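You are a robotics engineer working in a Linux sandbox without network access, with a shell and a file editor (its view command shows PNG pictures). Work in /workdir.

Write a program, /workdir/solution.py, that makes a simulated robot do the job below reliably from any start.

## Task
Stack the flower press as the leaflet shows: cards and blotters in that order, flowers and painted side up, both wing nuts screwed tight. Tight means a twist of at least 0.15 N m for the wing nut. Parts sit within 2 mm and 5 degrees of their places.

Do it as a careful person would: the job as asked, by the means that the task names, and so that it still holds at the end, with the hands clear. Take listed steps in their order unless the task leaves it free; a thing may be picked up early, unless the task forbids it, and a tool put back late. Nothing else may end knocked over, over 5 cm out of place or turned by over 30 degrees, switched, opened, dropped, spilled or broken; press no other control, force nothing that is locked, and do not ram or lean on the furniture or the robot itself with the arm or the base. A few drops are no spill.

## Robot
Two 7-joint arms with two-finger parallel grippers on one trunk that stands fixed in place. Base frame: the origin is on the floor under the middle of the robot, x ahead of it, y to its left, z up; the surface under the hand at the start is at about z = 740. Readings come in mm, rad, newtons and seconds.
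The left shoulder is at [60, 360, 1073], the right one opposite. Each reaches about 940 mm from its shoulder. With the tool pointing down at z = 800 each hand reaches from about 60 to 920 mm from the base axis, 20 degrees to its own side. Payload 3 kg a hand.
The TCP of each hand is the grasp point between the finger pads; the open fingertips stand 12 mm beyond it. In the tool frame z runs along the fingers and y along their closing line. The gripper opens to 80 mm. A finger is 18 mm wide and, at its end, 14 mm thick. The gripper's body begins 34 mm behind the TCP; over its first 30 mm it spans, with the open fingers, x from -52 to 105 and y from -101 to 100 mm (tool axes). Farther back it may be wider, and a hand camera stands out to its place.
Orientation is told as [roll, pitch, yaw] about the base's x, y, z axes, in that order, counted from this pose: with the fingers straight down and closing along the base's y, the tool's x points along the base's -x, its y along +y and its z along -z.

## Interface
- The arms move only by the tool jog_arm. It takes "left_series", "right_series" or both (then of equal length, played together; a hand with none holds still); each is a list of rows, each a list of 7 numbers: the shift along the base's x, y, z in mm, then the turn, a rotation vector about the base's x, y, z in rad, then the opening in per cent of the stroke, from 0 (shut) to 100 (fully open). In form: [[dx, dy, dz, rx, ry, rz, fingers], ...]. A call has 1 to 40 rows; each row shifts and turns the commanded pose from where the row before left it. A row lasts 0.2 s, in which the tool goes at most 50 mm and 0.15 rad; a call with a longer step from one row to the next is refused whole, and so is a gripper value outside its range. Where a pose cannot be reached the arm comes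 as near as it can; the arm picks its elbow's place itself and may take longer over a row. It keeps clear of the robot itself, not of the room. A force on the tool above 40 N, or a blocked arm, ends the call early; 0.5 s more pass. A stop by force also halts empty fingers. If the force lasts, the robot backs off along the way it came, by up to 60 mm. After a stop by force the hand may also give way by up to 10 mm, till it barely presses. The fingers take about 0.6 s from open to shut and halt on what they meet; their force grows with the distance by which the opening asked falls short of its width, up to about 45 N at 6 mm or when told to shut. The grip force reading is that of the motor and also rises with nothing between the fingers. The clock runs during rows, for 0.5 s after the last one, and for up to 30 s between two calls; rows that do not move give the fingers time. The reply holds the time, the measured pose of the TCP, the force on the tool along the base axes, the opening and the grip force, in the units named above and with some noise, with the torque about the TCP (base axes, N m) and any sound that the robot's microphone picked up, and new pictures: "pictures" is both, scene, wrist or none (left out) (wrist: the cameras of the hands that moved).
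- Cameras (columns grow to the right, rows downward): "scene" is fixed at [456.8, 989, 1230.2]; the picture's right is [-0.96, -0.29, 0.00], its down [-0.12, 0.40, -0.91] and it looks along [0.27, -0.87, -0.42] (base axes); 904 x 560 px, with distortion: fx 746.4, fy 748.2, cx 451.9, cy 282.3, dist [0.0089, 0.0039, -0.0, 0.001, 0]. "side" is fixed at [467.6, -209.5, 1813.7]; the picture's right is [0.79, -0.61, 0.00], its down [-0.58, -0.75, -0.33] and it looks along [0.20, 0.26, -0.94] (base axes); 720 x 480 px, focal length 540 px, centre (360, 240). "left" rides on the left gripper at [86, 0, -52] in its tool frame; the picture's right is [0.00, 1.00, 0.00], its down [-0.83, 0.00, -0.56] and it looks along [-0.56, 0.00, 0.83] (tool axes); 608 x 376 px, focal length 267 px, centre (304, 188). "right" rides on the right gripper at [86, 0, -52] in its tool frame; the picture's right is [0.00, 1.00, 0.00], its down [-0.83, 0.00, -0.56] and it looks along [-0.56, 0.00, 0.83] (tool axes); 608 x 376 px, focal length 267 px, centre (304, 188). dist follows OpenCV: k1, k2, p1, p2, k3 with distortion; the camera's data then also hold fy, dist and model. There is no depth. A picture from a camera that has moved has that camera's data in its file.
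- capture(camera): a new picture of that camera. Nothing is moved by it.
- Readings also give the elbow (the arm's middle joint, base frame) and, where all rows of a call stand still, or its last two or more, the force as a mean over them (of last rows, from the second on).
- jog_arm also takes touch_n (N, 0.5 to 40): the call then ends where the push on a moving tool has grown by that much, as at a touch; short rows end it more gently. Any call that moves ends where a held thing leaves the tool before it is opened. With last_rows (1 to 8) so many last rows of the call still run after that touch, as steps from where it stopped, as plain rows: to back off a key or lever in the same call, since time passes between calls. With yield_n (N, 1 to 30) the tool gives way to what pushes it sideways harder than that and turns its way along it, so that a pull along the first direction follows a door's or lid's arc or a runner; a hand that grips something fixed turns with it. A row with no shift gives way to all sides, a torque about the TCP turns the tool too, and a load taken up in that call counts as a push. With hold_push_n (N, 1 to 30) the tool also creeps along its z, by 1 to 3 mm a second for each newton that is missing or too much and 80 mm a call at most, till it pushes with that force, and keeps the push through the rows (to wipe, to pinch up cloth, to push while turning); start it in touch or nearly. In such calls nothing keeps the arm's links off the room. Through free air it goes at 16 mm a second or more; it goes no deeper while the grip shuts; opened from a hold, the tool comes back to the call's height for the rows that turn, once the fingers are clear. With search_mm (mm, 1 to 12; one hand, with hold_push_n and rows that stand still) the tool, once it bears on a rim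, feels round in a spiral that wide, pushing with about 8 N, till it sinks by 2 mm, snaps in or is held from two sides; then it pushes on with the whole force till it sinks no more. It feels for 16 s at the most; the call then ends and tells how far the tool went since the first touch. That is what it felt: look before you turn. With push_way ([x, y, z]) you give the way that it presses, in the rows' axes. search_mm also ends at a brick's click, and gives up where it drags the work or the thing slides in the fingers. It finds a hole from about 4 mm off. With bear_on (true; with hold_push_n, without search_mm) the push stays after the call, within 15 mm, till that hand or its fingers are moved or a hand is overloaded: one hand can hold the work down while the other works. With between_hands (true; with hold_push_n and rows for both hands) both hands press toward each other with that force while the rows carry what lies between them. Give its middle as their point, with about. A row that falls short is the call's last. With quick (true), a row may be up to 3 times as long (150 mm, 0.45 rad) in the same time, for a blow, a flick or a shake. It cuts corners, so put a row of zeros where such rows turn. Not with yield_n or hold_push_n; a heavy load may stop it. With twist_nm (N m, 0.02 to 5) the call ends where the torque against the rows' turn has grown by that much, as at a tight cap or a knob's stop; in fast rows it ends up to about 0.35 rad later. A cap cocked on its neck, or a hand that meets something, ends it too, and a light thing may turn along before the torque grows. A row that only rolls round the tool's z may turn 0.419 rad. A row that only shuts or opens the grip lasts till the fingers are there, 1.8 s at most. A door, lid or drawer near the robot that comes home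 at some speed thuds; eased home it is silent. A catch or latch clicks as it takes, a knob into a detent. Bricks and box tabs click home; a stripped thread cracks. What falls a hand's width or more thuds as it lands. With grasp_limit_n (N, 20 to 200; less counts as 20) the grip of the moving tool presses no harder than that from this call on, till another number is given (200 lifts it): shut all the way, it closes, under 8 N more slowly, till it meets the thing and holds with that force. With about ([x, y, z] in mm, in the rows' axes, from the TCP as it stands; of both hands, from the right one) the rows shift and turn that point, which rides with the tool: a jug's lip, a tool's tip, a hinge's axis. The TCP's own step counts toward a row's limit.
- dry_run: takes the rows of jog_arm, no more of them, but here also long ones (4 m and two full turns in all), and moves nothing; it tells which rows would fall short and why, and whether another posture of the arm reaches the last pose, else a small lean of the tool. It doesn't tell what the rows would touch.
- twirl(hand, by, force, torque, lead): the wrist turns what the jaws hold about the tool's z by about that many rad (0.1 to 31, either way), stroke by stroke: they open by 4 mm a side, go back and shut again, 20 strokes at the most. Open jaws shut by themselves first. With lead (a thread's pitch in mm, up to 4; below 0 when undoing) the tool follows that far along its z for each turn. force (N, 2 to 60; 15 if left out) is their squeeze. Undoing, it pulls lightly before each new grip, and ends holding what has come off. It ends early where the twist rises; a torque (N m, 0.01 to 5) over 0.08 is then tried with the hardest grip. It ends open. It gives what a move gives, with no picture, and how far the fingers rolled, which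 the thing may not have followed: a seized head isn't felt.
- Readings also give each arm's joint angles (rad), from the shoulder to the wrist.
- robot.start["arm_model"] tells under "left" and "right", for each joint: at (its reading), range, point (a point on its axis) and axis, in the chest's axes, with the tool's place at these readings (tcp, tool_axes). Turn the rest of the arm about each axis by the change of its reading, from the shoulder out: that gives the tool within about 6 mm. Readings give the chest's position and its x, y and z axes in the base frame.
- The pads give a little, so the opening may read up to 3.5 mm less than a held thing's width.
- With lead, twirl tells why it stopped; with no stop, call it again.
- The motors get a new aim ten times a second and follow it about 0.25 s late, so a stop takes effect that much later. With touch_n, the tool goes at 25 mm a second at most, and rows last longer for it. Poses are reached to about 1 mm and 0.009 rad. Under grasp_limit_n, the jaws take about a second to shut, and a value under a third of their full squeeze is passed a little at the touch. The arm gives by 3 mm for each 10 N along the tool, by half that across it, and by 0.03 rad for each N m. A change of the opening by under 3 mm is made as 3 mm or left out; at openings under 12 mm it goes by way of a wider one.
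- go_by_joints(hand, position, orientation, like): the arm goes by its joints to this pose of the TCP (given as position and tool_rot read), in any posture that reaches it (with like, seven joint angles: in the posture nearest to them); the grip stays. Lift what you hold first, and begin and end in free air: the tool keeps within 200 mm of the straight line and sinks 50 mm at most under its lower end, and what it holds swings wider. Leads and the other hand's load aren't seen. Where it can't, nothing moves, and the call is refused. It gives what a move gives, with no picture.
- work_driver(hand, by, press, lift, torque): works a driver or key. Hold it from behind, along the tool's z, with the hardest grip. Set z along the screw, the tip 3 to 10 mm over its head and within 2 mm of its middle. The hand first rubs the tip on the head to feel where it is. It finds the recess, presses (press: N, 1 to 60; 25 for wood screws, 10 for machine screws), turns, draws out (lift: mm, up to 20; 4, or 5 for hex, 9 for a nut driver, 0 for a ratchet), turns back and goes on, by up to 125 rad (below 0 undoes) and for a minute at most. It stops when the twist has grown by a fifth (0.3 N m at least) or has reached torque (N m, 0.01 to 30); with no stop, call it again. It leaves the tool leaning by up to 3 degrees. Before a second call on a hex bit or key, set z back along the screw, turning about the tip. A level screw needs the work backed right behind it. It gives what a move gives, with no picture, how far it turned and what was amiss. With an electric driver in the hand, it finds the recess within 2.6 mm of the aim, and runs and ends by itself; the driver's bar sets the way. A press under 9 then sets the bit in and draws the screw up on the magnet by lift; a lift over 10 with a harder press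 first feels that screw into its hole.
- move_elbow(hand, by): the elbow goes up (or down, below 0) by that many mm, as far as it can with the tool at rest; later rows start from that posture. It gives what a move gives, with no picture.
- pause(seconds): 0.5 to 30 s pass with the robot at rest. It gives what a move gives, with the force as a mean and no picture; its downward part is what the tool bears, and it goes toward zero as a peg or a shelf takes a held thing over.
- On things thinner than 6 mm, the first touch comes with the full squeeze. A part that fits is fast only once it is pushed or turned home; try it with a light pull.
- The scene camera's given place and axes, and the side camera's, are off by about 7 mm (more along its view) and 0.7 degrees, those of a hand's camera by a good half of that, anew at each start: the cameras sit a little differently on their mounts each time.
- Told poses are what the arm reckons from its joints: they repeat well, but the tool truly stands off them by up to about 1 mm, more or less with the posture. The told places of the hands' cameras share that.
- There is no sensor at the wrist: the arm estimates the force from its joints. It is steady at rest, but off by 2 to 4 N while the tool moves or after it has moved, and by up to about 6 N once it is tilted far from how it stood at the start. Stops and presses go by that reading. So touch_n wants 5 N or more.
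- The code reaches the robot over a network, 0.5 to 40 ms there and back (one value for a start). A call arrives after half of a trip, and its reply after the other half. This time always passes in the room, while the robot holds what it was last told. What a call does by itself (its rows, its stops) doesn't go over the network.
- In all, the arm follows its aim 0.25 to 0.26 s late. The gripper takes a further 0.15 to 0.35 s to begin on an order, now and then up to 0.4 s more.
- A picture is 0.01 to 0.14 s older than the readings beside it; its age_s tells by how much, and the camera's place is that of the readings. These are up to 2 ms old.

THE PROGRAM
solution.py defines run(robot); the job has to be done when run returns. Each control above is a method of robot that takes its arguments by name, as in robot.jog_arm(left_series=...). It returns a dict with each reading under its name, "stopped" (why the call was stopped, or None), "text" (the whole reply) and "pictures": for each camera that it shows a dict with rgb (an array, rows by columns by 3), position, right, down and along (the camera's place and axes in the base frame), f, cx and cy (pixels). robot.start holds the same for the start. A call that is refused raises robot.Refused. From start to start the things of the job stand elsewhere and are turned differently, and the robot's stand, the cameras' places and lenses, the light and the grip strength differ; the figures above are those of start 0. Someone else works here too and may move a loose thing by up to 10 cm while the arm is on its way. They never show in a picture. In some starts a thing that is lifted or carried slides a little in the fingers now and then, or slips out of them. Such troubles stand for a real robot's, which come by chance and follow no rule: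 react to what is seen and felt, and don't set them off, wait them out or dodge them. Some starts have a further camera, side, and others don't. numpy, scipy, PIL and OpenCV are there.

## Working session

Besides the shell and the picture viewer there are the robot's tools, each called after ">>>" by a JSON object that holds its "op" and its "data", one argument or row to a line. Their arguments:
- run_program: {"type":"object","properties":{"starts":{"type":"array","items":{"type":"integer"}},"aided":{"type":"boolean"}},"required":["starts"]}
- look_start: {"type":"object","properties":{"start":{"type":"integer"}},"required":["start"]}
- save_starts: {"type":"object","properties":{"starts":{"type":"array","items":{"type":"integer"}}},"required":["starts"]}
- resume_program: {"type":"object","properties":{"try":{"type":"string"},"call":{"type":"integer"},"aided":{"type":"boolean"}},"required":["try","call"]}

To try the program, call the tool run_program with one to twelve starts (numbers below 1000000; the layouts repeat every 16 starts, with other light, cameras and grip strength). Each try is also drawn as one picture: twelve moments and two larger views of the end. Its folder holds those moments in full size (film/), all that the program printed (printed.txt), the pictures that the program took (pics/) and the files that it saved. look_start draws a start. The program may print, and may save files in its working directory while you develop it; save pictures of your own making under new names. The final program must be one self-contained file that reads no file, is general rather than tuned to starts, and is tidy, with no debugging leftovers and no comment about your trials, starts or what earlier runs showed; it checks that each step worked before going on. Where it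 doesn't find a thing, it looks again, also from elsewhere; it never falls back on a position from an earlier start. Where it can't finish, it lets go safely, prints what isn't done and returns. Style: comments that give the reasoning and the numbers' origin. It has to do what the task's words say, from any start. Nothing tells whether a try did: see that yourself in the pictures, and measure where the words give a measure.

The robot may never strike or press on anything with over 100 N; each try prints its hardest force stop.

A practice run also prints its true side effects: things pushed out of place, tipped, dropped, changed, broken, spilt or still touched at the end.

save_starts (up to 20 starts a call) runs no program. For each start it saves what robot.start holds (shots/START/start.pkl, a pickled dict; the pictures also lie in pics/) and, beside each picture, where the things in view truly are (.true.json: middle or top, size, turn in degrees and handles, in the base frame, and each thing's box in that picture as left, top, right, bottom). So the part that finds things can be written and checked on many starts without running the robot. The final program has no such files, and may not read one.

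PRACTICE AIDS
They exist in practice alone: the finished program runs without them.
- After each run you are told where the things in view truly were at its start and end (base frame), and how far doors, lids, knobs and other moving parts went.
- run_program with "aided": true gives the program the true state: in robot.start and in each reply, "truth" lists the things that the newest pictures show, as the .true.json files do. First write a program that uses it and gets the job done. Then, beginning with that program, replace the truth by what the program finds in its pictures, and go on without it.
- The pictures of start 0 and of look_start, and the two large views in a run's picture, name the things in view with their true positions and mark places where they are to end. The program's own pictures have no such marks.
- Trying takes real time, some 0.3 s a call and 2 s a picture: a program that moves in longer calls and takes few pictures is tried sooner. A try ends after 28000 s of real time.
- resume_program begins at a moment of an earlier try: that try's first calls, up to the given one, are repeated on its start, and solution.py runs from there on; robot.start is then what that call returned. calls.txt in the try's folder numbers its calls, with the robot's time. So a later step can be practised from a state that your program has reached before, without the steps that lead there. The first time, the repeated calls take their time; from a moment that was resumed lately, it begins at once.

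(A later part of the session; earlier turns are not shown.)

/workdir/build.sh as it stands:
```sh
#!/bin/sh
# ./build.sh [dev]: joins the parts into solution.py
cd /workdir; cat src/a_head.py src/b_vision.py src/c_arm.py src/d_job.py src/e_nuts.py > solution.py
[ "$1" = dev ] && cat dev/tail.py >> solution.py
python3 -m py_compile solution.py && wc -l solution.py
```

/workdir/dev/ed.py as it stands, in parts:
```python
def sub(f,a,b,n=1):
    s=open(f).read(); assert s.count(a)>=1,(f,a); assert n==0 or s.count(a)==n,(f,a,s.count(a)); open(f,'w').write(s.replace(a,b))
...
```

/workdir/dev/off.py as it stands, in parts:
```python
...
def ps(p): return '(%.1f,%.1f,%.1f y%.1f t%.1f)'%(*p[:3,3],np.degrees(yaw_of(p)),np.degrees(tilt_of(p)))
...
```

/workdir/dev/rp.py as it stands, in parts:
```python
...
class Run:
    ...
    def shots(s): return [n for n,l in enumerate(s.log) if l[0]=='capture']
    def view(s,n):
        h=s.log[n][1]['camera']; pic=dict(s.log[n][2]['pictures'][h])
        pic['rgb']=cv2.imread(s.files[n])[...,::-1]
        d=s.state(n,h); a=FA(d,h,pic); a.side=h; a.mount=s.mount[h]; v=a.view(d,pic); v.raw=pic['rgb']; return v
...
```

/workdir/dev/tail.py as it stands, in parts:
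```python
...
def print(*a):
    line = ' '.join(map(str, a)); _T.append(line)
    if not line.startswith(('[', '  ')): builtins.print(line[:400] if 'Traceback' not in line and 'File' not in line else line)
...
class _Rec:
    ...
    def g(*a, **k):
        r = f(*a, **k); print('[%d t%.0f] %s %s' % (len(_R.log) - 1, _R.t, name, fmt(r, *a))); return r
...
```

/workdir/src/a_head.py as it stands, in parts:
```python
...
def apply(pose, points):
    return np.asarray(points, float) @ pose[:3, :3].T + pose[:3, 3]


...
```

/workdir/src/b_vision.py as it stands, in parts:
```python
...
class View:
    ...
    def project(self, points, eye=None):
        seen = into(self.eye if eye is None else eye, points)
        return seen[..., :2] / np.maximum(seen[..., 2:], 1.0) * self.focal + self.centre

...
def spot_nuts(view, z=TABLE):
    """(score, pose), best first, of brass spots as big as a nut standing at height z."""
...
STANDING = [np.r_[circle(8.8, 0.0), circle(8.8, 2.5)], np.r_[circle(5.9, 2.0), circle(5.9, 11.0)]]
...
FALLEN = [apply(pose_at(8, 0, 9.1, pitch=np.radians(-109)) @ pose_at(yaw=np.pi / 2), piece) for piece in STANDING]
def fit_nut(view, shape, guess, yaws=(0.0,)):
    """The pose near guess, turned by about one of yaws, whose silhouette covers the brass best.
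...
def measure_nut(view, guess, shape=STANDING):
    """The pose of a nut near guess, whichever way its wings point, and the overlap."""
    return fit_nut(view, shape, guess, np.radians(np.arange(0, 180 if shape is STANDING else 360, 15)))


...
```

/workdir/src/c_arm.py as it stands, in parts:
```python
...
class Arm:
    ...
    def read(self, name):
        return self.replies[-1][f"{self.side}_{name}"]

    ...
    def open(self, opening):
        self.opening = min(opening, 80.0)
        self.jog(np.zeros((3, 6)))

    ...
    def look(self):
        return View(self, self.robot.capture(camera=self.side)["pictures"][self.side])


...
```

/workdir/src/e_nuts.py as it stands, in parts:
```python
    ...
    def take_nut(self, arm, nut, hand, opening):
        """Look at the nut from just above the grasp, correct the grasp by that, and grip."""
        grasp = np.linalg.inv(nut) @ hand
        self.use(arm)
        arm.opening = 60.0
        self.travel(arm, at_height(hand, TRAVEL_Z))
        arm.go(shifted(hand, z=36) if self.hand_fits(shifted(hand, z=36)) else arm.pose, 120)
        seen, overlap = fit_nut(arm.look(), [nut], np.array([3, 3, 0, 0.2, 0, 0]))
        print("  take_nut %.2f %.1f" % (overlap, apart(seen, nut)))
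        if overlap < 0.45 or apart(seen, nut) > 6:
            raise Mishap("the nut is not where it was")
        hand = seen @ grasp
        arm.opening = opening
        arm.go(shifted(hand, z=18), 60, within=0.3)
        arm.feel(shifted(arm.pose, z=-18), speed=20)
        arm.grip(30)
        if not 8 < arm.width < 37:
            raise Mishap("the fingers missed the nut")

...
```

```bash
cd /workdir && cat src/d_job.py
```

```text
# -------------------------------------------------------------------- the job

NUT_GRIP = 17.0     # the TCP's height over a nut's foot: the pads span the boss and the wings
NUT_OPENING = 48.0  # clears the wings, which span 34 mm
CARRY_Z = 822.0     # a sheet in hand then passes 18 mm over the bolts
TRIES = 7


def on_rails(board, pose):
    return tilt_of(pose) < 0.03 and abs(pose[2, 3] - board.thick - RAILS) < 2


class Job:
    def __init__(self, robot):
        replies = [robot.start]
        self.left, self.right = self.arms = [Arm(robot, replies, side) for side in ("left", "right")]
        self.busy = None      # the arm that is out over the table
        self.table = None     # the outline of the table's top
        self.leaflet = None
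        self.press = None     # the base's pose, taken at the height of the bolts' tips
        self.sheets = []      # [board, pose] of the parts still to be stacked
        self.nuts = []        # where the loose nuts were seen last
        self.stack = [BASE]
        self.held = None      # the pose, in the hand's axes, of the board in hand
        self.home = None      # where the sheet being laid may be put back
        self.lost = False     # whether the part being fitted has been in the hand already
        self.turned = 0.0     # how far the nut being screwed on has been turned
        self.tight = []       # the bolts, as +1 or -1 along the press, that are done

    def run(self):
        self.survey()
        self.retry("bring the base within reach", self.settle_base)
        for board in ORDER:
            self.lay(board)
        for end in (1, -1):
            self.turned, self.lost = 0.0, False
            self.retry("screw a wing nut on", self.fit_wing_nut, end)
            self.tight.append(end)

    def retry(self, what, step, *arguments):
        for _ in range(TRIES):
            try:
                return step(*arguments)
            except Mishap as why:
                print(f"Trying again to {what}: {why}.")
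                self.let_go()
        raise Trouble(f"could not {what}")

    # ---- moving about

    def use(self, arm):
        """Only one hand is over the table at a time; the other waits at its side."""
        if self.busy not in (arm, None):
            self.park(self.busy)
        self.busy = arm

    def park(self, arm):
        self.travel(arm, pose_at(430, 480 * arm.sign, 980, -arm.sign * np.pi / 2))

    def travel(self, arm, target, speed=220.0, within=3.0):
        """Go to a pose over the table without passing over the parts' tops or the leaflet."""
        low = min(target[2, 3], TRAVEL_Z)
        arm.rise(low)
        # A hand turning with a sheet in it sweeps 150 mm; sideways moves keep that much room.
        if self.leaflet is not None and arm.off(target) > 40:
            for pose in (arm.pose, target):
                over = into(self.leaflet, pose[:3, 3])[0] + 150 - (pose[2, 3] - TABLE) * LEAFLET_LEAN
                if over > 15:
                    arm.go(shifted(pose, *-over * self.leaflet[:2, 0]), speed, within=10)
        arm.go(target, speed, within)

    def let_go(self):
        """After a mishap: set down what may still be held, open and get clear."""
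        arm = self.busy
        if arm.opening == 0 and arm.width > 5 and arm.pose[2, 3] > TABLE + 30:
            arm.feel(at_height(arm.pose, TABLE + 18), speed=20)
        arm.open(arm.width + 14)
        arm.rise()

    @property
    def stack_top(self):
        # The blotters settle to 2.8 mm.
        return TABLE + sum(2.8 if board.thick == 3 else board.thick for board in self.stack)

    def bolt(self, end):
        return self.press @ pose_at(end * BOLT_X)

    def in_leaflet(self, points, margin):
        """Which points are behind the leaflet's face, or within margin of it."""
        if self.leaflet is None:
            return np.zeros(np.shape(points)[:-1], bool)
        local = into(self.leaflet, points)
        return ((local[..., 0] + margin > local[..., 2] * LEAFLET_LEAN)
                & (abs(local[..., 1]) < LEAFLET_HALF + margin))

    def hand_fits(self, pose):
        """Whether the hand's body and camera stay off the table, the leaflet and the press."""
        points = hand_points(pose)
        press = np.r_[box((-BOLT_X, BOLT_X), (0,), (0, -10, -20, -30, -40)),
                      box(np.linspace(-100, 100, 11), (-30, 30), (self.stack_top - BOLT_TOP,))]
        for end in self.tight:
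            press = np.r_[press, circle(17, self.stack_top + NUT_HEIGHT - BOLT_TOP, 8) + (end * BOLT_X, 0, 0)]
        return (points[:, 2].min() > TABLE + 10 and not self.in_leaflet(points, 8).any()
                and hand_gap(pose, apply(self.press, press)) > 3)

    def on_table(self, pose, margin=0.0):
        return (cv2.pointPolygonTest(self.table, tuple(map(float, pose[:2, 3])), True) > margin
                and not self.in_leaflet(at_height(pose, TABLE)[:3, 3], 0))

    def nearest_arm(self, pose):
        return min(self.arms, key=lambda arm: arm.stretch(level(pose)))

    # ---- the first look round

    def survey(self):
        for arm in self.arms:
            arm.opening = 80.0
            arm.go(pose_at(500, 50 + 270 * arm.sign, 1050))
        views = [arm.look() for arm in self.arms]
        self.take_stock(views)
        self.park(self.right)
        for arm in self.arms:
            # The sheets in the middle of this arm's range come first, the pale pansy last.
            sheets = sorted(self.sheets, key=lambda sheet: abs(arm.stretch(sheet[1]) - 600)
                            + 300 * (sheet[0] is PANSY))
            if not any(self.calibrate_camera(arm, *sheet) for sheet in sheets[:4]):
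                raise Trouble(f"could not calibrate the {arm.side} camera")
        # The fingers hide the back of the table from the first two places, so the hand
        # now leans forward.  With the cameras true, the first pictures tell more, too.
        for x, y, lean in ((700, 120, 0.3), (700, 330, 0.3), (660, -100, 0.3), (450, 100, 0), (450, 480, 0)):
            views.append(self.look_down(self.nearest_arm(pose_at(x, y + 20)), x, y, lean=lean))
            self.take_stock(views)
            if self.leaflet is None:
                self.leaflet = spot_leaflet(views[-1], [pose for board, pose in self.sheets if board is TOP])
            if len(self.sheets) == len(ORDER) and self.leaflet is not None:
                break
        if self.press is None:
            raise Trouble("could not find the base")
        spots = sorted((spot for view in views for spot in spot_nuts(view)), key=lambda spot: -spot[0])
        self.nuts = self.loose_nuts(pose for _, pose in spots)[:2]

    def look_down(self, arm, x, y, z=1030.0, lean=0.0):
        self.use(arm)
        arm.opening = 80.0
        self.travel(arm, arm.pulled_in(pose_at(x, y, z, pitch=-lean)))
        return arm.look()

    def take_stock(self, views):
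        plan = whole_table()
        bare = self.bare_table(views, plan)
        _, labels, stats, _ = cv2.connectedComponentsWithStats(bare)
        top = labels == 1 + stats[1:, cv2.CC_STAT_AREA].argmax()
        self.table = cv2.convexHull(plan.xy[top].astype(np.float32))

        def best(board, count):
            spots = [(score, view, pose) for view in views
                     for score, pose in spot_boards(view, board, RAILS + board.thick, plan)
                     if score > 0.47 and self.on_table(pose, 10)]
            kept = []
            for _, view, pose in sorted(spots, key=lambda spot: -spot[0]):
                if all((abs(into(other, pose[:3, 3])[:2]) > (150, 45)).any() for _, other in kept):
                    kept.append((view, pose))
            return kept[:count]

        self.sheets = [[board, pose] for board in (PANSY, FERN, DAISY, TOP) for _, pose in best(board, 1)]
        wood = best(CARD, 5)
        if wood:
            wood.sort(key=lambda spot: redness(*spot))
            self.press = level(wood[0][1], BOLT_TOP)
            self.sheets += [[CARD, pose] for _, pose in wood[1:]]

    def bare_table(self, views, plan, ignore=None):
        """1 where a view shows the bare table top and no view shows anything else.

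        What lies within the hull of the points ignore counts as bare.
        """
        seen = []
        for view in views:
            image = view.likeness("table")
            if ignore is not None:
                fill(image, view.project(ignore), 1)
            seen.append(plan.of(view, image, TABLE, unseen=0.5))
        bare = np.uint8((np.max(seen, 0) > 0.6) & (np.min(seen, 0) > 0.3))
        return cv2.morphologyEx(bare, cv2.MORPH_CLOSE, np.ones((3, 3)))  # drops specks

    def calibrate_camera(self, arm, board, guess):
        """Look at one sheet from five poses; says whether the views agree.

        Turning the hand shows where the camera sits, changing the height shows
        how it is tilted, and shifting sideways shows how it is turned.
        """
        self.use(arm)
        guess, told, views, poses = arm.handy(guess), arm.mount, [], []
        across = arm.sign * np.pi / 2  # turned by this, the camera is between the sheet and the robot
        for x, z, yaw in ((-40, 880, 0), (-15, 815, 0), (-50, 850, across), (50, 850, across),
                          (20, 835, 2 * across)):
            hands = (level(guess, z) @ pose_at(x, yaw=share * yaw) for share in (1, 0.85, 0.7))
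            hand = next(filter(arm.reaches, hands), None)
            if hand is None:
                continue
            self.travel(arm, hand)
            views.append(arm.look())
            spots = spot_boards(views[-1], board, RAILS + board.thick, around(guess),
                                yaw_of(guess) + np.radians(np.arange(-12, 13, 2)))
            spots = [pose for _, pose in spots if apart(pose, guess) < 35]
            if not spots:
                return False
            poses.append(fit_outline(views[-1], board_outline(board), spots[0],
                                     np.array([4, 4, 6, 0.03, 0.015, 0.015]), (16, 10, 6, 3, 2))[0])
            if len(poses) == 1:
                guess = poses[0]
        if len(views) > 3 and calibrate(arm, views, board, poses):
            return True
        arm.mount = told
        return False

    # ---- finding a board again

    def stand_off(self, arm):
        """The TCP's place along a board that brings the camera 15 mm short of the hole.

        So it sees the hole, and a bolt through it, even with the board in hand.
        """
        return pose_at(-BOLT_X - 15 - arm.mount[0, 3])

    def inspect(self, arm, board, guess, measure=measure_board):
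        """Measure a board from straight above.  Gives its pose, or None."""
        self.use(arm)
        arm.opening = board.width + 14
        for _ in range(3):
            guess = arm.handy(guess)
            self.travel(arm, arm.pulled_in(level(guess, TRAVEL_Z) @ self.stand_off(arm)))
            pose = measure(arm.look(), board, guess)
            if pose is None or (apart(pose, guess) < 6 and abs(wrap(yaw_of(pose) - yaw_of(guess))) < 0.06):
                break
            guess = pose
        return pose

    def sightings(self, arm, board, near, heights):
        """Rough poses of a board as seen from high up, first round the place near, then all over."""
        x, y = near[:2, 3]
        for eye_x, eye_y in ((x - 70, y), (500, 50 + 250 * arm.sign), (600, 50), (500, 50 - 250 * arm.sign)):
            eye = pose_at(eye_x, eye_y, 1000)
            view = self.look_down(arm if arm.stretch(eye) < REACH + 60 else self.nearest_arm(eye), *eye[:3, 3])
            spots = [(score - apart(pose, near) / 600, pose) for z in heights
                     for score, pose in spot_boards(view, board, z, Plan(eye_x + 120, eye_y, 300, 400, 3.0))
                     if self.on_table(pose, -20)]
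            tried = []
            for _, guess in sorted(spots, key=lambda spot: -spot[0]):
                if len(tried) < 3 and all(apart(guess, other) > 30 for other in tried):
                    tried.append(guess)
                    yield guess

    def search(self, arm, board, near):
        """Look for a loose sheet; it may lie on the table, on a rest or on the press."""
        for guess in self.sightings(arm, board, near, (745, 765, 790)):
            pose = self.inspect(self.arm_for(board, guess), board, guess)
            if pose is not None and self.is_loose(pose):
                return pose
        raise Mishap(f"the {board.name} is not to be seen")

    def measure_press(self, arm):
        """Find the press with this arm's own camera, from where it will lay a sheet.

        The arm's own errors are then the same in measuring and in laying.
        """
        top, was = self.stack[-1], at_height(self.press, self.stack_top)
        for guess in chain([was], self.sightings(arm, top, was, [self.stack_top])):
            # Nobody moves a thing by more than 100 mm.
            pose = self.inspect(arm, top, guess, measure_stack) if apart(guess, was) < 150 else None
            if pose is not None:
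                self.press = facing(level(pose, BOLT_TOP), yaw_of(was))
                return
        raise Mishap("the press is not to be seen")

    # ---- taking and putting down boards

    def take_board(self, arm, board, pose):
        """Grip a board by its long edges."""
        # The tips go 5 mm below the underside, so the board may slide a little and still be held.
        grasp = arm.handy(pose) @ self.stand_off(arm) @ pose_at(z=TIPS - 5 - board.thick)
        if board is BASE:  # in the middle, and high enough for the camera to pass over the bolt
            grasp = level(arm.handy(pose), TABLE + 18)
        lowest = finger_points(grasp, board.width + 14)[:, 2].min()
        grasp = shifted(grasp, z=max(0.0, TABLE + 0.2 - lowest))
        arm.go(shifted(grasp, z=24), 120, within=0.8)
        arm.feel(grasp, speed=20)
        arm.grip(20)  # the lightest grip, so that a card doesn't buckle
        if abs(arm.width - board.width + 0.6) > 3:
            raise Mishap(f"the fingers missed the {board.name}")
        self.held = np.linalg.inv(arm.pose) @ arm.handy(pose) @ pose_at(y=into(arm.handy(pose), arm.pose[:3, 3])[1])

    def put_board(self, arm, board, place):
        """Put the board in hand down at the pose place."""
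        hand = arm.handy(place) @ np.linalg.inv(self.held)
        self.travel(arm, at_height(hand, max(arm.pose[2, 3], hand[2, 3] + 10)), 120)
        arm.go(shifted(hand, z=8), 80)
        arm.feel(shifted(hand, z=0.5))
        arm.open(board.width + 14)
        arm.rise()

    def draw_in(self, arm, board, pose):
        """Slide a sheet that is out of reach nearer along its rails.

        It is gripped by its nearer end, which juts out over the rails, and
        the hand leans outward, which gains 3 mm of reach for each degree.
        """
        pose = arm.handy(level(pose))
        side = np.sign(np.sin(arm.bearing(pose) - yaw_of(pose)))  # the far edge, along its y
        inward, opening = -side * pose[:3, 1], board.width + 14
        end = min((pose @ pose_at(x, z=-board.thick / 2) for x in (-BOLT_X, BOLT_X)), key=arm.stretch)
        for lean in np.radians(np.arange(13)):
            hand = end @ pose_at(roll=side * lean) @ pose_at(z=TIPS - 5 - board.thick / 2)
            hand = hand @ pose_at(z=max(0.0, TABLE + 2 - finger_points(hand, opening)[:, 2].min()))
            if arm.reaches(hand):
                break
        if not (arm.reaches(hand, spare=-10) and self.hand_fits(hand)):
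            raise Trouble(f"the {board.name} is out of reach")
        pull = 20.0
        while arm.stretch(shifted(pose, *pull * inward)) > REACH - 15:
            pull += 5
        arm.opening = opening
        self.travel(arm, at_height(hand, TRAVEL_Z))
        arm.go(hand @ pose_at(z=24), 120, within=1.5)
        arm.feel(hand, speed=20)
        arm.grip(20)
        arm.feel(shifted(arm.pose, *pull * inward), speed=25, force=10)
        arm.open(opening)
        arm.rise()
        return shifted(pose, *pull * inward)

    # ---- the base

    def free_room(self, views, ignore):
        """A function that tells how far points are from anything but bare table."""
        plan = whole_table()
        bare = self.bare_table(views, plan, ignore)
        for board, pose in self.sheets:
            fill(bare, plan.index(apply(pose, box((-100, 100), (-28, 28), (0,)))), 0)
        bare[self.in_leaflet(np.dstack([plan.xy, np.full(bare.shape, TABLE)]), 0)] = 0
        room = cv2.distanceTransform(bare, cv2.DIST_L2, 5) * plan.cell

        def room_at(points):
            flat = plan.index(points).reshape(-1, points.shape[-2], 2)
            return sample(room, flat, outside=0.0).min(1).reshape(points.shape[:-2])
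        return room_at

    def workable(self, press):
        """Whether both hands can lay sheets here, and a hand can spin on each bolt."""
        press = level(press, TABLE + 25)
        bolts = [press @ pose_at(end * BOLT_X) for end in (1, -1)]
        return (all(arm.stretch(press) < REACH - 14 for arm in self.arms)
                and all(self.nearest_arm(bolt).stretch(bolt) < REACH - 20 for bolt in bolts)
                and not any(self.in_leaflet(at_height(bolt, BOLT_TOP + 35)[:3, 3], 130) for bolt in bolts))

    def settle_base(self):
        """Leave the base where it is if that will do; else shift it as little as will."""
        for _ in range(4):
            arm = self.nearest_arm(self.press)
            self.measure_press(arm)
            view = self.look_down(arm, self.press[0, 3] - 130, self.press[1, 3])
            base = apply(at_height(self.press, TABLE), box((-108, 108), (-38, 38), (0, BASE.thick)))
            site = self.choose_site(self.free_room([view], base))
            if site is None:
                return
            self.measure_press(arm)
            self.take_board(arm, BASE, at_height(self.press, self.stack_top))
            arm.go(shifted(arm.pose, z=24), 60)  # clear of the nuts
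            hand = facing(at_height(site, self.stack_top), yaw_of(arm.pose)) @ np.linalg.inv(self.held)
            arm.go(shifted(hand, z=24), 80)
            self.press = site
            arm.go(shifted(hand, z=8), 60)
            arm.feel(hand)
            arm.open(BASE.width + 14)
            arm.rise()
        raise Trouble("found no good place for the base")

    def choose_site(self, room_at):
        """The nearest workable place with bare table round it; None if the base may stay."""
        rim = box(np.linspace(-100, 100, 11), (-30, 0, 30), (0,))
        fingers = box((-20, 0, 20), (-48, 48), (0,))
        if self.workable(self.press) and not any(
                (abs(into(self.press, nut[:3, 3])[:2]) < (40, 66)).all() for nut in self.nuts):
            return None
        steps = np.arange(-200, 201, 10.0)
        moves = sorted(box(steps, steps, np.radians(np.arange(-90, 91, 10))),
                       key=lambda move: np.hypot(*move[:2]) + 90 * abs(move[2]))
        for margin in (16, 8):
            for x, y, turn in moves:
                site = shifted(self.press, x, y) @ pose_at(yaw=turn)
                if (room_at(apply(site, rim)) > margin and room_at(apply(site, fingers)) > 4
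                        and all(self.workable(shifted(site, *nudge)) for nudge in ((6, 6), (6, -6)))):
                    return site
        raise Trouble("found no free place for the base")

    # ---- the sheets

    def lay(self, board):
        choices = [sheet for sheet in self.sheets if sheet[0] is board]
        if not choices:
            arm = self.left if board is CARD else self.right
            choices = [[board, self.retry(f"find the {board.name}", self.search, arm, board,
                                          pose_at(700, 50 + 300 * arm.sign))]]
            self.sheets += choices
        sheet = min(choices, key=lambda sheet: sheet[1][0, 3])
        self.home, self.lost = sheet[1], False
        self.retry(f"lay the {board.name}", self.try_to_lay, sheet)
        self.sheets = [other for other in self.sheets if other is not sheet]
        self.stack.append(board)

    def is_loose(self, pose):
        """Whether a board is something else than the top of the stack."""
        return apart(pose, self.press) > 3 or pose[2, 3] > self.stack_top + 1.8

    def is_seated(self, arm, board):
        """Whether the sheet is seen on top of the stack, with a bolt through its hole."""
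        place = at_height(self.press, self.stack_top + board.thick)
        return self.inspect(arm, board, place, measure_stack) is not None

    def locate_sheet(self, sheet):
        """Measure the sheet where it was, or wherever it has got to.  Gives the arm over it."""
        board, guess = sheet
        pose = self.inspect(self.arm_for(board, guess), board, guess)
        if pose is None or not self.is_loose(pose):
            pose = self.search(self.busy, board, guess)
        sheet[1] = pose
        return self.busy

    def arm_for(self, board, pose):
        arm = self.left if board is CARD else self.right
        return arm if arm.stretch(level(pose)) < REACH - 10 else self.nearest_arm(pose)

    def try_to_lay(self, sheet):
        board = sheet[0]
        if self.lost:
            # The sheet has been in the hand, and may now be on the press or hide it.
            if apart(sheet[1], self.press) < 40 and self.is_seated(self.busy, board):
                return
            arm = self.locate_sheet(sheet)
            if apart(sheet[1], self.home) > 30 and (apart(sheet[1], self.press) < 190 or not on_rails(*sheet)):
                self.carry(arm, sheet, self.put_board, self.home)
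                sheet[1] = self.home
        arm = self.arm_for(board, sheet[1])
        self.measure_press(arm)
        if self.locate_sheet(sheet) is not arm:
            raise Mishap(f"the {board.name} has moved")
        if not arm.reaches(arm.handy(level(sheet[1])) @ self.stand_off(arm)):
            sheet[1] = self.draw_in(arm, *sheet)
            self.locate_sheet(sheet)
        if on_rails(*sheet) and apart(sheet[1], self.press) > 100:
            self.home = sheet[1]
        self.carry(arm, sheet, self.thread)
        sheet[1] = at_height(self.press, self.stack_top + board.thick)
        if not self.is_seated(arm, board):
            raise Mishap(f"the {board.name} doesn't lie flat on the stack")

    def carry(self, arm, sheet, step, *arguments):
        """Take the sheet up and do step with it.

        If that fails with the sheet still in hand, it goes back to its rest;
        if it has fallen, it is to be looked for under the hand.
        """
        board, self.lost = sheet[0], True
        self.take_board(arm, *sheet)
        try:
            arm.rise(CARRY_Z, 60)
            try:
                step(arm, board, *arguments)
            except Mishap:
                if arm.opening == 0 and arm.width > board.width - 5:
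                    arm.rise(CARRY_Z, 40)
                    self.put_board(arm, board, self.home)
                raise
        except Mishap:
            sheet[1] = level(arm.pose @ self.held, RAILS + board.thick)
            raise

    def thread(self, arm, board):
        """Bring the held sheet's holes over the bolts, lower it down them and let it go."""
        press = arm.handy(self.press)

        def hand_for(underside, nudge=np.eye(4)):
            return at_height(press, underside + board.thick) @ nudge @ np.linalg.inv(self.held)

        self.travel(arm, at_height(hand_for(BOLT_TOP), CARRY_Z), 150)
        # If it catches, the far hole, which can't be seen, is the likelier one to be off.
        for far, along in ((0, 0), (1.2, 0), (-1.2, 0), (0, 1), (0, -1)):
            held = measure_held(arm.look(), board, self.held)
            if held is None:
                raise Mishap("it can't be measured in the hand")
            self.held = held
            if tilt_of(self.held) > 0.07:  # to level it, the camera would have to dip onto a bolt
                raise Mishap("it hangs askew in the fingers")
            nudge = pose_at(along, far / 2, yaw=far / (2 * BOLT_X))
            arm.go(hand_for(BOLT_TOP + 4, nudge), 60, within=0.3)
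            touched = arm.feel(shifted(arm.pose, z=-12), speed=8)
            view = arm.look()
            now, quality = fit_outline(view, board_outline(board), view.hand @ self.held,
                                       IN_HAND * (0.1, 1, 1, 1, 1, 1), (22, 14, 8, 4, 2.5, 2))
            # A hole that missed its bolt tips the sheet or pushes it up in the fingers.
            holes = apply(now, [(-BOLT_X, 0, -board.thick), (BOLT_X, 0, -board.thick)])
            if holes[:, 2].max() < BOLT_TOP - (2.5 if touched else 4):
                break
            arm.go(shifted(arm.pose, z=BOLT_TOP + 8 - holes[:, 2].min()), 40)
        else:
            raise Mishap("its holes don't go over the bolts")
        # The fingers are as far apart as the sheets below are wide, so they stop above them.
        lowest = min(holes[:, 2].min(), arm.pose[2, 3] - TIPS)
        arm.feel(shifted(arm.pose, z=self.stack_top + 1.5 - lowest), speed=22, force=8)
        arm.open(board.width + 10)
        arm.rise()
```

```bash
cd /workdir && cat dev/tail.py dev/x3.py dev/mk.py dev/rp.py dev/t_lying.py dev/ed.py; ls; ls dev; ls runs 2>/dev/null | tail -30
```

```text
# ---- development harness (not part of the final program)
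import pickle, traceback, time as _time
_run = run
import builtins
_T = []
def print(*a):
    line = ' '.join(map(str, a)); _T.append(line)
    if not line.startswith(('[', '  ')): builtins.print(line[:400] if 'Traceback' not in line and 'File' not in line else line)
def _ps(p): return None if p is None else '(%.1f,%.1f,%.1f y%.1f t%.1f)' % (*p[:3, 3], np.degrees(yaw_of(p)), np.degrees(tilt_of(p)))
class _Rec:
    def __init__(s, r): s.r = r; s.start = r.start; s.Refused = r.Refused; s.log = [('start', {}, s.strip(r.start))]; s.t = 0
    def strip(s, x):
        x = dict(x); x['pictures'] = {k: {**v, 'rgb': cv2.imencode('.png', v['rgb'])[1] if 0 else None} for k, v in (x.get('pictures') or {}).items()}; return x
    def __getattr__(s, n):
        def call(**kw):
            x = getattr(s.r, n)(**kw); s.log.append((n, kw, s.strip(x))); s.t = x.get('time_s', s.t); return x
        return call
def _trace(owner, name, fmt):
    f = owner[name] if isinstance(owner, dict) else getattr(owner, name)
    def g(*a, **k):
        r = f(*a, **k); print('[%d t%.0f] %s %s' % (len(_R.log) - 1, _R.t, name, fmt(r, *a))); return r
    owner.__setitem__(name, g) if isinstance(owner, dict) else setattr(owner, name, g)
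_G = globals()
_M = {}
_trace(_G, 'calibrate', lambda r, arm, *a: '%s %.2f %s' % (arm.side, r, _M.__setitem__(arm.side, arm.mount) or arm.mount[:3, 3].round(1)))
_trace(_G, 'measure_board', lambda r, v, b, g: '%s %s' % (b.name, _ps(r)))
_trace(_G, 'measure_held', lambda r, v, b, h: '%s was %s' % (_ps(r), _ps(h)))
_trace(_G, 'measure_stack', lambda r, v, b, g: '%s %s %s' % (v.arm.side, b.name, _ps(r)))
_trace(_G, 'measure_nut', lambda r, *a: '%s q%.2f' % (_ps(r[0]), r[1]))
_trace(Job, 'survey', lambda r, j: 'press %s leaflet %s sheets %d nuts %s' % (j.press is not None and _ps(j.press), j.leaflet is not None and _ps(j.leaflet), len(j.sheets), [n[:2, 3].round().tolist() for n in j.nuts]))
_trace(Job, 'choose_site', lambda r, *a: r is not None and _ps(r))
_trace(Job, 'draw_in', lambda r, *a: _ps(r))
_trace(Job, 'fetch_nut', lambda r, j, *a: _ps(j.nuts[-1]))
Job.inspect.__defaults__ = (measure_board,)
_S = []; _retry = Job.retry
def _snap(j, what, step, *a):
    import copy
    _S.append(dict(call=len(_R.log) - 1, what=what, busy=j.busy and j.busy.side, arms=[(x.mount, x.opening) for x in j.arms],
                   state=copy.deepcopy({k: v for k, v in vars(j).items() if k not in ('left', 'right', 'arms', 'busy', 'sheets', 'stack')}),
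                   sheets=[(b.name, p) for b, p in j.sheets], stack=len(j.stack)))
    print('[%d t%.0f] STEP %s' % (len(_R.log) - 1, _R.t, what))
    return _retry(j, what, step, *a)
Job.retry = _snap
def _restore(robot, S):
    start = dict(robot.start)
    for side in ('left', 'right'):
        r = robot.capture(camera=side); start.setdefault('pictures', {})[side] = r['pictures'][side]
    robot.start = start
    j = Job(robot); vars(j).update(S['state']); j.busy = S['busy'] and getattr(j, S['busy'])
    for x, (m, o) in zip(j.arms, S['arms']): x.mount, x.opening = m, o; _M[x.side] = m
    j.sheets = [[[b for b in ORDER if b.name == n][0], p] for n, p in S['sheets']]; j.stack = [BASE, *ORDER][:S['stack']]
    return j
def run(robot):
    global _R
    _R = _Rec(robot)
    try: _run(_R)
    except Exception: print(traceback.format_exc()[-1500:])
    print('END t=%.0f calls=%d' % (_R.t, len(_R.log)))
    open('trace.txt', 'w').write('\n'.join(_T) + '\n')
    pickle.dump(_R.log, open('log.pkl', 'wb')); pickle.dump(_M, open('mounts.pkl', 'wb')); pickle.dump(_S, open('snaps.pkl', 'wb'))

import random
_done = set()
def _tr(name):
    T = _R.log[-1][2].get('truth') or []; T = T['things'] if isinstance(T, dict) else T
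    p = _R.log[-1][2]
    return T
def _drop(j, arm, target, key):
    if key in _done: return
    _done.add(key)
    f = _rnd.uniform(0.15, 1.0); rows = arm.rows_to(target, 150)
    arm.jog(rows[:max(1, round(f * len(rows)))]); w = arm.width
    arm.open(w + 12); arm.jog(np.zeros((3, 6))); arm.grip(20); _R.capture(camera='scene')
    T = [t for t in _tr('') if key[0] in t['name']]
    t = min(T, key=lambda t: np.hypot(*(np.array(t['centre'][:2]) - arm.pose[:2, 3])) + 500 * (t['centre'][2] < j.stack_top and apart(pose_at(*t['centre']), j.press) < 3), default=None)
    print('DROP', len(_R.log) - 1, key[0], 'f%.2f' % f, t and (t['centre'], t['yaw'], t['tilt'], 'off press', into(j.press, t['centre'])[:2].round().tolist()))
    raise Mishap('it slipped out of the fingers')
_thread, _start_nut = Job.thread, Job.start_nut
def _t(j, arm, board):
    _drop(j, arm, at_height(arm.handy(j.press) @ np.linalg.inv(j.held), CARRY_Z), (board.name, len(j.stack))); return _thread(j, arm, board)
def _s(j, arm, end):
    arm.rise(speed=60); _drop(j, arm, pose_at(*j.bolt(end)[:2, 3], TRAVEL_Z, arm.bearing(j.bolt(end)) + np.pi / 2), ('nut', end)); return _start_nut(j, arm, end)
Job.thread, Job.start_nut = _t, _s
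def _quick(j, arm, nut): arm.rise()
Job.screw_down = _quick
_run0 = _run
def _run(robot):
    global _rnd
    _rnd = random.Random(str(robot.start['left_position']) + _SEED); _done.clear(); _run0(robot)
# python3 dev/mk.py RUN snap_index experiment.py : solution.py = dev build + the snapshot + the experiment
import pickle,sys,os
os.system('/workdir/build.sh dev')
S=pickle.load(open('/workdir/runs/%s/snaps.pkl'%sys.argv[1],'rb'))[int(sys.argv[2])]
print(S['call'],S['what'])
open('/workdir/solution.py','a').write('\n_SNAP = %r\n'%pickle.dumps(S)+open(sys.argv[3]).read())
# offline access to a run: Run('014_start0').view(286)
import sys; sys.path.insert(0,'/workdir/dev')
from off import *
import os,re
class Run:
    def __init__(s,name):
        s.dir='/workdir/runs/'+name; s.log=pickle.load(open(s.dir+'/log.pkl','rb')); s.mount={}
        for h in('left','right'):
            d=s.log[0][2]; s.mount[h]=np.linalg.inv(hand_pose(d,h))@told(d['pictures'][h])
        if os.path.exists(s.dir+'/mounts.pkl'): s.mount.update(pickle.load(open(s.dir+'/mounts.pkl','rb')))
        s.files=dict(zip(s.shots(),[f for f in sorted(glob.glob(s.dir+'/pics/*.png'),key=lambda f:int(os.path.basename(f).split('_')[0])) if not os.path.basename(f).startswith('000')]))
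    def state(s,n,h):
        for k in range(n,-1,-1):
            if h+'_position' in s.log[k][2]: return s.log[k][2]
    def shots(s): return [n for n,l in enumerate(s.log) if l[0]=='capture']
    def view(s,n):
        h=s.log[n][1]['camera']; pic=dict(s.log[n][2]['pictures'][h])
        pic['rgb']=cv2.imread(s.files[n])[...,::-1]
        d=s.state(n,h); a=FA(d,h,pic); a.side=h; a.mount=s.mount[h]; v=a.view(d,pic); v.raw=pic['rgb']; return v
    def truth(s,n):
        for k in range(n,-1,-1):
            if s.log[k][2].get('truth'): return truth(s.log[k][2])
from rp import *
for d in sorted(sum([glob.glob('/workdir/runs/%s*/trace.txt'%a) for a in sys.argv[1:]],[])):
    name=d.split('/')[-2]; r=Run(name)
    ns=sorted({int(l.split()[0][1:]) for l in open(d) if 'measure_nut' in l and ',740.0' in l})
    if name.startswith('026'): ns.append(r.shots()[-1])
    for n in ns:
        if n not in r.files or r.log[n][1]['camera']=='scene': continue
        v=r.view(n)
        for _,g in spot_nuts(v):
            T=[t for t in r.truth(n) if 'nut' in t['name'] and np.hypot(*(np.array(t['centre'][:2])-g[:2,3]))<14 and t['centre'][2]<760]
            if not T: continue
            t=time.time(); a,qa=measure_nut(v,g); b,qb=measure_nut(v,g,FALLEN)
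            print(name,n,T[0]['centre'][:2],T[0]['yaw'],T[0]['tilt'],'up %.2f'%qa,ps(a),'lie %.2f'%qb,ps(b),'%.1fs'%(time.time()-t))

def sub(f,a,b,n=1):
    s=open(f).read(); assert s.count(a)>=1,(f,a); assert n==0 or s.count(a)==n,(f,a,s.count(a)); open(f,'w').write(s.replace(a,b))
def between(f,a,b,new):
    s=open(f).read(); i=s.index(a); j=s.index(b,i); open(f,'w').write(s[:i]+new+s[j:])
H,V,A,J,N,T=['/workdir/'+f for f in ('src/a_head.py','src/b_vision.py','src/c_arm.py','src/d_job.py','src/e_nuts.py','dev/tail.py')]
__pycache__
build.sh
dev
pics
runs
shots
solution.py
src
start0
summ.py
base.py
calls.py
col.py
e1.py
e2.py
e3.py
e4.py
e5.py
e6.py
e7.py
e8.py
ed.py
events.py
fit0.py
jv.py
mk.py
mont.py
mounts.pkl
nutlib.py
off.py
rp.py
t_cal.py
t_cal2.py
t_coarse.py
t_col2.py
t_fine.py
t_geo.py
t_held.py
t_leaf.py
t_lying.py
t_moved.py
t_nut.py
t_rake.py
t_rake2.py
t_room.py
t_stack.py
t_stock.py
t_table.py
t_tone.py
tail.py
x1.py
x2.py
x3.py
015_start5
015_start7
016_start4
017_start19
017_start21
017_start23
017_start4
018_start19
019_start19
020_start12
020_start14
020_start15
020_start8
021_start10
021_start11
021_start12
021_start15
022_start10
023_start10
024_start16
024_start17
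024_start18
024_start22
024_start25
024_start29
025_start29
026_start29
027_start16
027_start18
027_start25
```

```bash
cd /workdir && cat > /tmp/e.py <<'EOF'
exec(open('/workdir/dev/ed.py').read())
sub(N,"seen, overlap = fit_nut(arm.look(), [nut], np.array([3, 3, 0, 0.2, 0, 0]))","seen, overlap = fit_nut(arm.look(), STANDING, nut)")
EOF
python3 /tmp/e.py && ./build.sh dev && cd dev && cat off.py && timeout 550 python3 t_lying.py 027 | cut -c1-200 | tail -40; ls ../runs | grep 027
```

```text
1618 solution.py
# offline helpers: the vision part with a stand-in for the arm
import pickle,json,glob,sys,time
exec(open('/workdir/src/a_head.py').read()+open('/workdir/src/b_vision.py').read())
np.set_printoptions(precision=2,suppress=True,linewidth=170)
def hand_pose(d,h): 
    r,p,y=d[h+'_tool_rot']; return pose_at(*d[h+'_position'],y,p,r)
def told(pic):
    e=np.eye(4); e[:3,:3]=Rotation.from_matrix(np.array([pic['right'],pic['down'],pic['along']]).T).as_matrix(); e[:3,3]=pic['position']; return e
class FA:
    def __init__(s,d,h,pic): s.h=h; s.set(d); s.mount=np.linalg.inv(s.pose)@told(pic)
    def set(s,d): s.pose=hand_pose(d,s.h); s.width=d[s.h+'_grip_width']
    def view(s,d,pic): s.set(d); return View(s,pic)
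def truth(r):
    T=r['truth']; return T['things'] if isinstance(T,dict) else T
def ps(p): return '(%.1f,%.1f,%.1f y%.1f t%.1f)'%(*p[:3,3],np.degrees(yaw_of(p)),np.degrees(tilt_of(p)))
def draw(view,outline,pose,im=None,col=(0,255,255)):
    im=view.rgb.astype('u1').copy() if im is None else im
    rows=outline(into(pose,view.eye[:3,3]))
    for u,v in view.project(apply(pose,rows[:,:3])):
        if 0<=u<607 and 0<=v<375: im[int(round(v)),int(round(u))]=col
    return im
027_start25 423 [791.0, 120.0] 180.0 0 up 0.82 (791.0,119.5,740.0 y0.0 t0.0) lie 0.58 (789.9,122.6,740.0 y-126.2 t0.0) 0.1s
027_start25 445 [654.0, -18.0] -127.0 0 up 0.88 (653.6,-18.6,740.0 y52.9 t0.0) lie 0.75 (655.6,-19.1,740.0 y130.4 t0.0) 0.1s
027_start25 445 [755.0, 170.0] 34.0 0 up 0.76 (755.7,169.4,740.0 y32.9 t0.0) lie 0.59 (757.1,168.5,740.0 y139.3 t0.0) 0.1s
027_start25 458 [654.0, -18.0] -127.0 0 up 0.88 (653.3,-18.5,740.0 y52.8 t0.0) lie 0.76 (655.1,-19.3,740.0 y130.7 t0.0) 0.2s
027_start25 458 [755.0, 170.0] 34.0 0 up 0.78 (755.5,169.4,740.0 y31.5 t0.0) lie 0.61 (756.8,167.8,740.0 y142.0 t0.0) 0.1s
027_start25 477 [654.0, -18.0] -127.0 0 up 0.88 (653.6,-18.0,740.0 y52.6 t0.0) lie 0.77 (655.7,-18.5,740.0 y129.5 t0.0) 0.2s
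027_start25 477 [785.0, 171.0] 32.0 0 up 0.78 (785.2,170.3,740.0 y29.8 t0.0) lie 0.59 (782.7,173.2,740.0 y-102.1 t0.0) 0.1s
027_start25 515 [654.0, -18.0] -127.0 0 up 0.83 (653.6,-17.8,740.0 y51.4 t0.0) lie 0.68 (654.6,-19.1,740.0 y150.0 t0.0) 0.1s
027_start25 538 [602.0, 79.0] -133.0 109 up 0.66 (598.4,80.7,740.0 y62.9 t0.0) lie 0.75 (600.5,80.5,740.0 y134.7 t0.0) 0.1s
027_start25 559 [602.0, 79.0] -133.0 109 up 0.66 (597.8,79.9,740.0 y61.2 t0.0) lie 0.74 (600.3,80.6,740.0 y136.8 t0.0) 0.1s
027_start25 578 [602.0, 79.0] -133.0 109 up 0.66 (598.4,80.2,740.0 y60.2 t0.0) lie 0.75 (600.6,80.8,740.0 y137.8 t0.0) 0.1s
027_start25 594 [602.0, 79.0] -133.0 109 up 0.66 (598.5,80.3,740.0 y60.0 t0.0) lie 0.76 (600.1,79.9,740.0 y138.4 t0.0) 0.1s
027_start25 613 [602.0, 80.0] -132.0 109 up 0.68 (597.8,80.4,740.0 y62.3 t0.0) lie 0.78 (600.1,81.1,740.0 y137.7 t0.0) 0.1s
027_start25 632 [603.0, 76.0] -134.0 115 up 0.66 (600.1,79.9,740.0 y49.3 t0.0) lie 0.79 (600.7,76.8,740.0 y136.3 t0.0) 0.1s
027_start25 651 [633.0, 40.0] -110.0 115 up 0.73 (630.5,39.2,740.0 y74.8 t0.0) lie 0.82 (631.7,39.2,740.0 y161.1 t0.0) 0.1s
027_start16
027_start18
027_start25
```

```bash
cd /workdir/dev && cat > /tmp/v.py <<'EOF'
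from rp import *
r=Run('027_start25')
ims=[]
for n in (538,543,651):
    n=min(r.shots(),key=lambda k:abs(k-n))
    v=r.view(n)
    sp=[g for _,g in spot_nuts(v) if np.hypot(g[0,3]-615,g[1,3]-60)<45]
    if not sp: print(n,'none'); continue
    b,q=measure_nut(v,sp[0],FALLEN); a,qa=measure_nut(v,sp[0])
    print(n,ps(v.hand),ps(b),q,qa)
    c=v.project(apply(b,(0,0,9))); k=8; h=36
    x0,y0=int(c[0])-h,int(c[1])-h
    im=cv2.resize(np.ascontiguousarray(v.raw[max(y0,0):y0+2*h,max(x0,0):x0+2*h]),None,fx=k,fy=k,interpolation=cv2.INTER_CUBIC)
    for p in FALLEN:
        uv=(v.project(apply(b,p))-(x0,y0)+0.5)*k
        cv2.polylines(im,[cv2.convexHull(uv.astype(np.int32))],True,(0,0,255),1)
    ims.append(cv2.resize(im,(500,500)))
cv2.imwrite('/tmp/o.png',np.hstack(ims)[...,::-1])
EOF
cp /tmp/v.py v1.py; python3 v1.py; grep -n "" ../runs/027_start25/trace.txt | tail -32 | cut -c1-170
```

```text
538 (566.1,79.5,944.5 y0.0 t0.3) (600.5,80.5,740.0 y134.7 t0.0) 0.7463055289971812 0.6638498749575011
544 (597.3,81.2,792.8 y123.2 t0.1) (601.8,79.8,740.0 y136.5 t0.0) 0.6666670940438428 0.4911943169747969
651 (619.5,49.7,945.7 y-0.3 t0.1) (631.7,39.2,740.0 y161.1 t0.0) 0.8150320573124621 0.7270265895678958
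144:  on bolt [-6.  -5.6 -4.6] 0.00 turned 0.0
145:[594 t949] measure_nut (598.2,80.2,740.0 y60.6 t0.0) q0.66
146:  take_nut 0.51 2.5
147:Trying again to screw a wing nut on: the fingers missed the nut.
148:[609 t974] measure_stack left top board (617.2,158.8,786.4 y14.5 t0.0)
149:[611 t979] measure_nut (533.9,131.3,792.4 y61.3 t0.0) q0.00
150:  on bolt [-5.6 -5.7 -4.6] 0.00 turned 0.0
151:[613 t983] measure_nut (597.8,80.4,740.0 y60.0 t0.0) q0.68
152:  take_nut 0.52 2.6
153:Trying again to screw a wing nut on: the fingers missed the nut.
154:[628 t1009] measure_stack left top board (617.2,158.8,786.4 y14.5 t0.0)
155:[630 t1013] measure_nut (534.6,130.9,792.4 y61.0 t0.0) q0.00
156:  on bolt [-5.  -6.3 -4.6] 0.00 turned 0.0
157:[632 t1018] measure_nut (599.6,79.6,740.0 y51.5 t0.0) q0.66
158:  take_nut 0.53 3.4
159:[649 t1052] fetch_nut (629.6,49.6,740.0 y51.5 t0.0)
160:[651 t1055] measure_nut (630.4,39.0,740.0 y73.8 t0.0) q0.73
161:  take_nut 0.54 3.2
162:  nut try 0 0 sunk 0.0
163:  nut try 1.4 0 sunk -0.5
164:  nut try -1.4 0 sunk 1.4
165:  nut try 0 1.3 sunk 0.5
166:  nut try 0 -1.3 sunk 0.3
167:  nut try 2.8 0 sunk -0.6
168:  nut try -2.8 0 sunk 1.2
169:  nut try 1.4 1.3 sunk -0.5
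170:  nut try 1.4 -1.3 sunk -0.4
171:  nut try -1.4 1.3 sunk 1.4
172:  nut try -1.4 -1.3 sunk 1.4
173:Trying again to screw a wing nut on: the nut doesn't go on the bolt.
174:Stopped: could not screw a wing nut on.  Not done: wing nut.
175:END t=1159 calls=727
```

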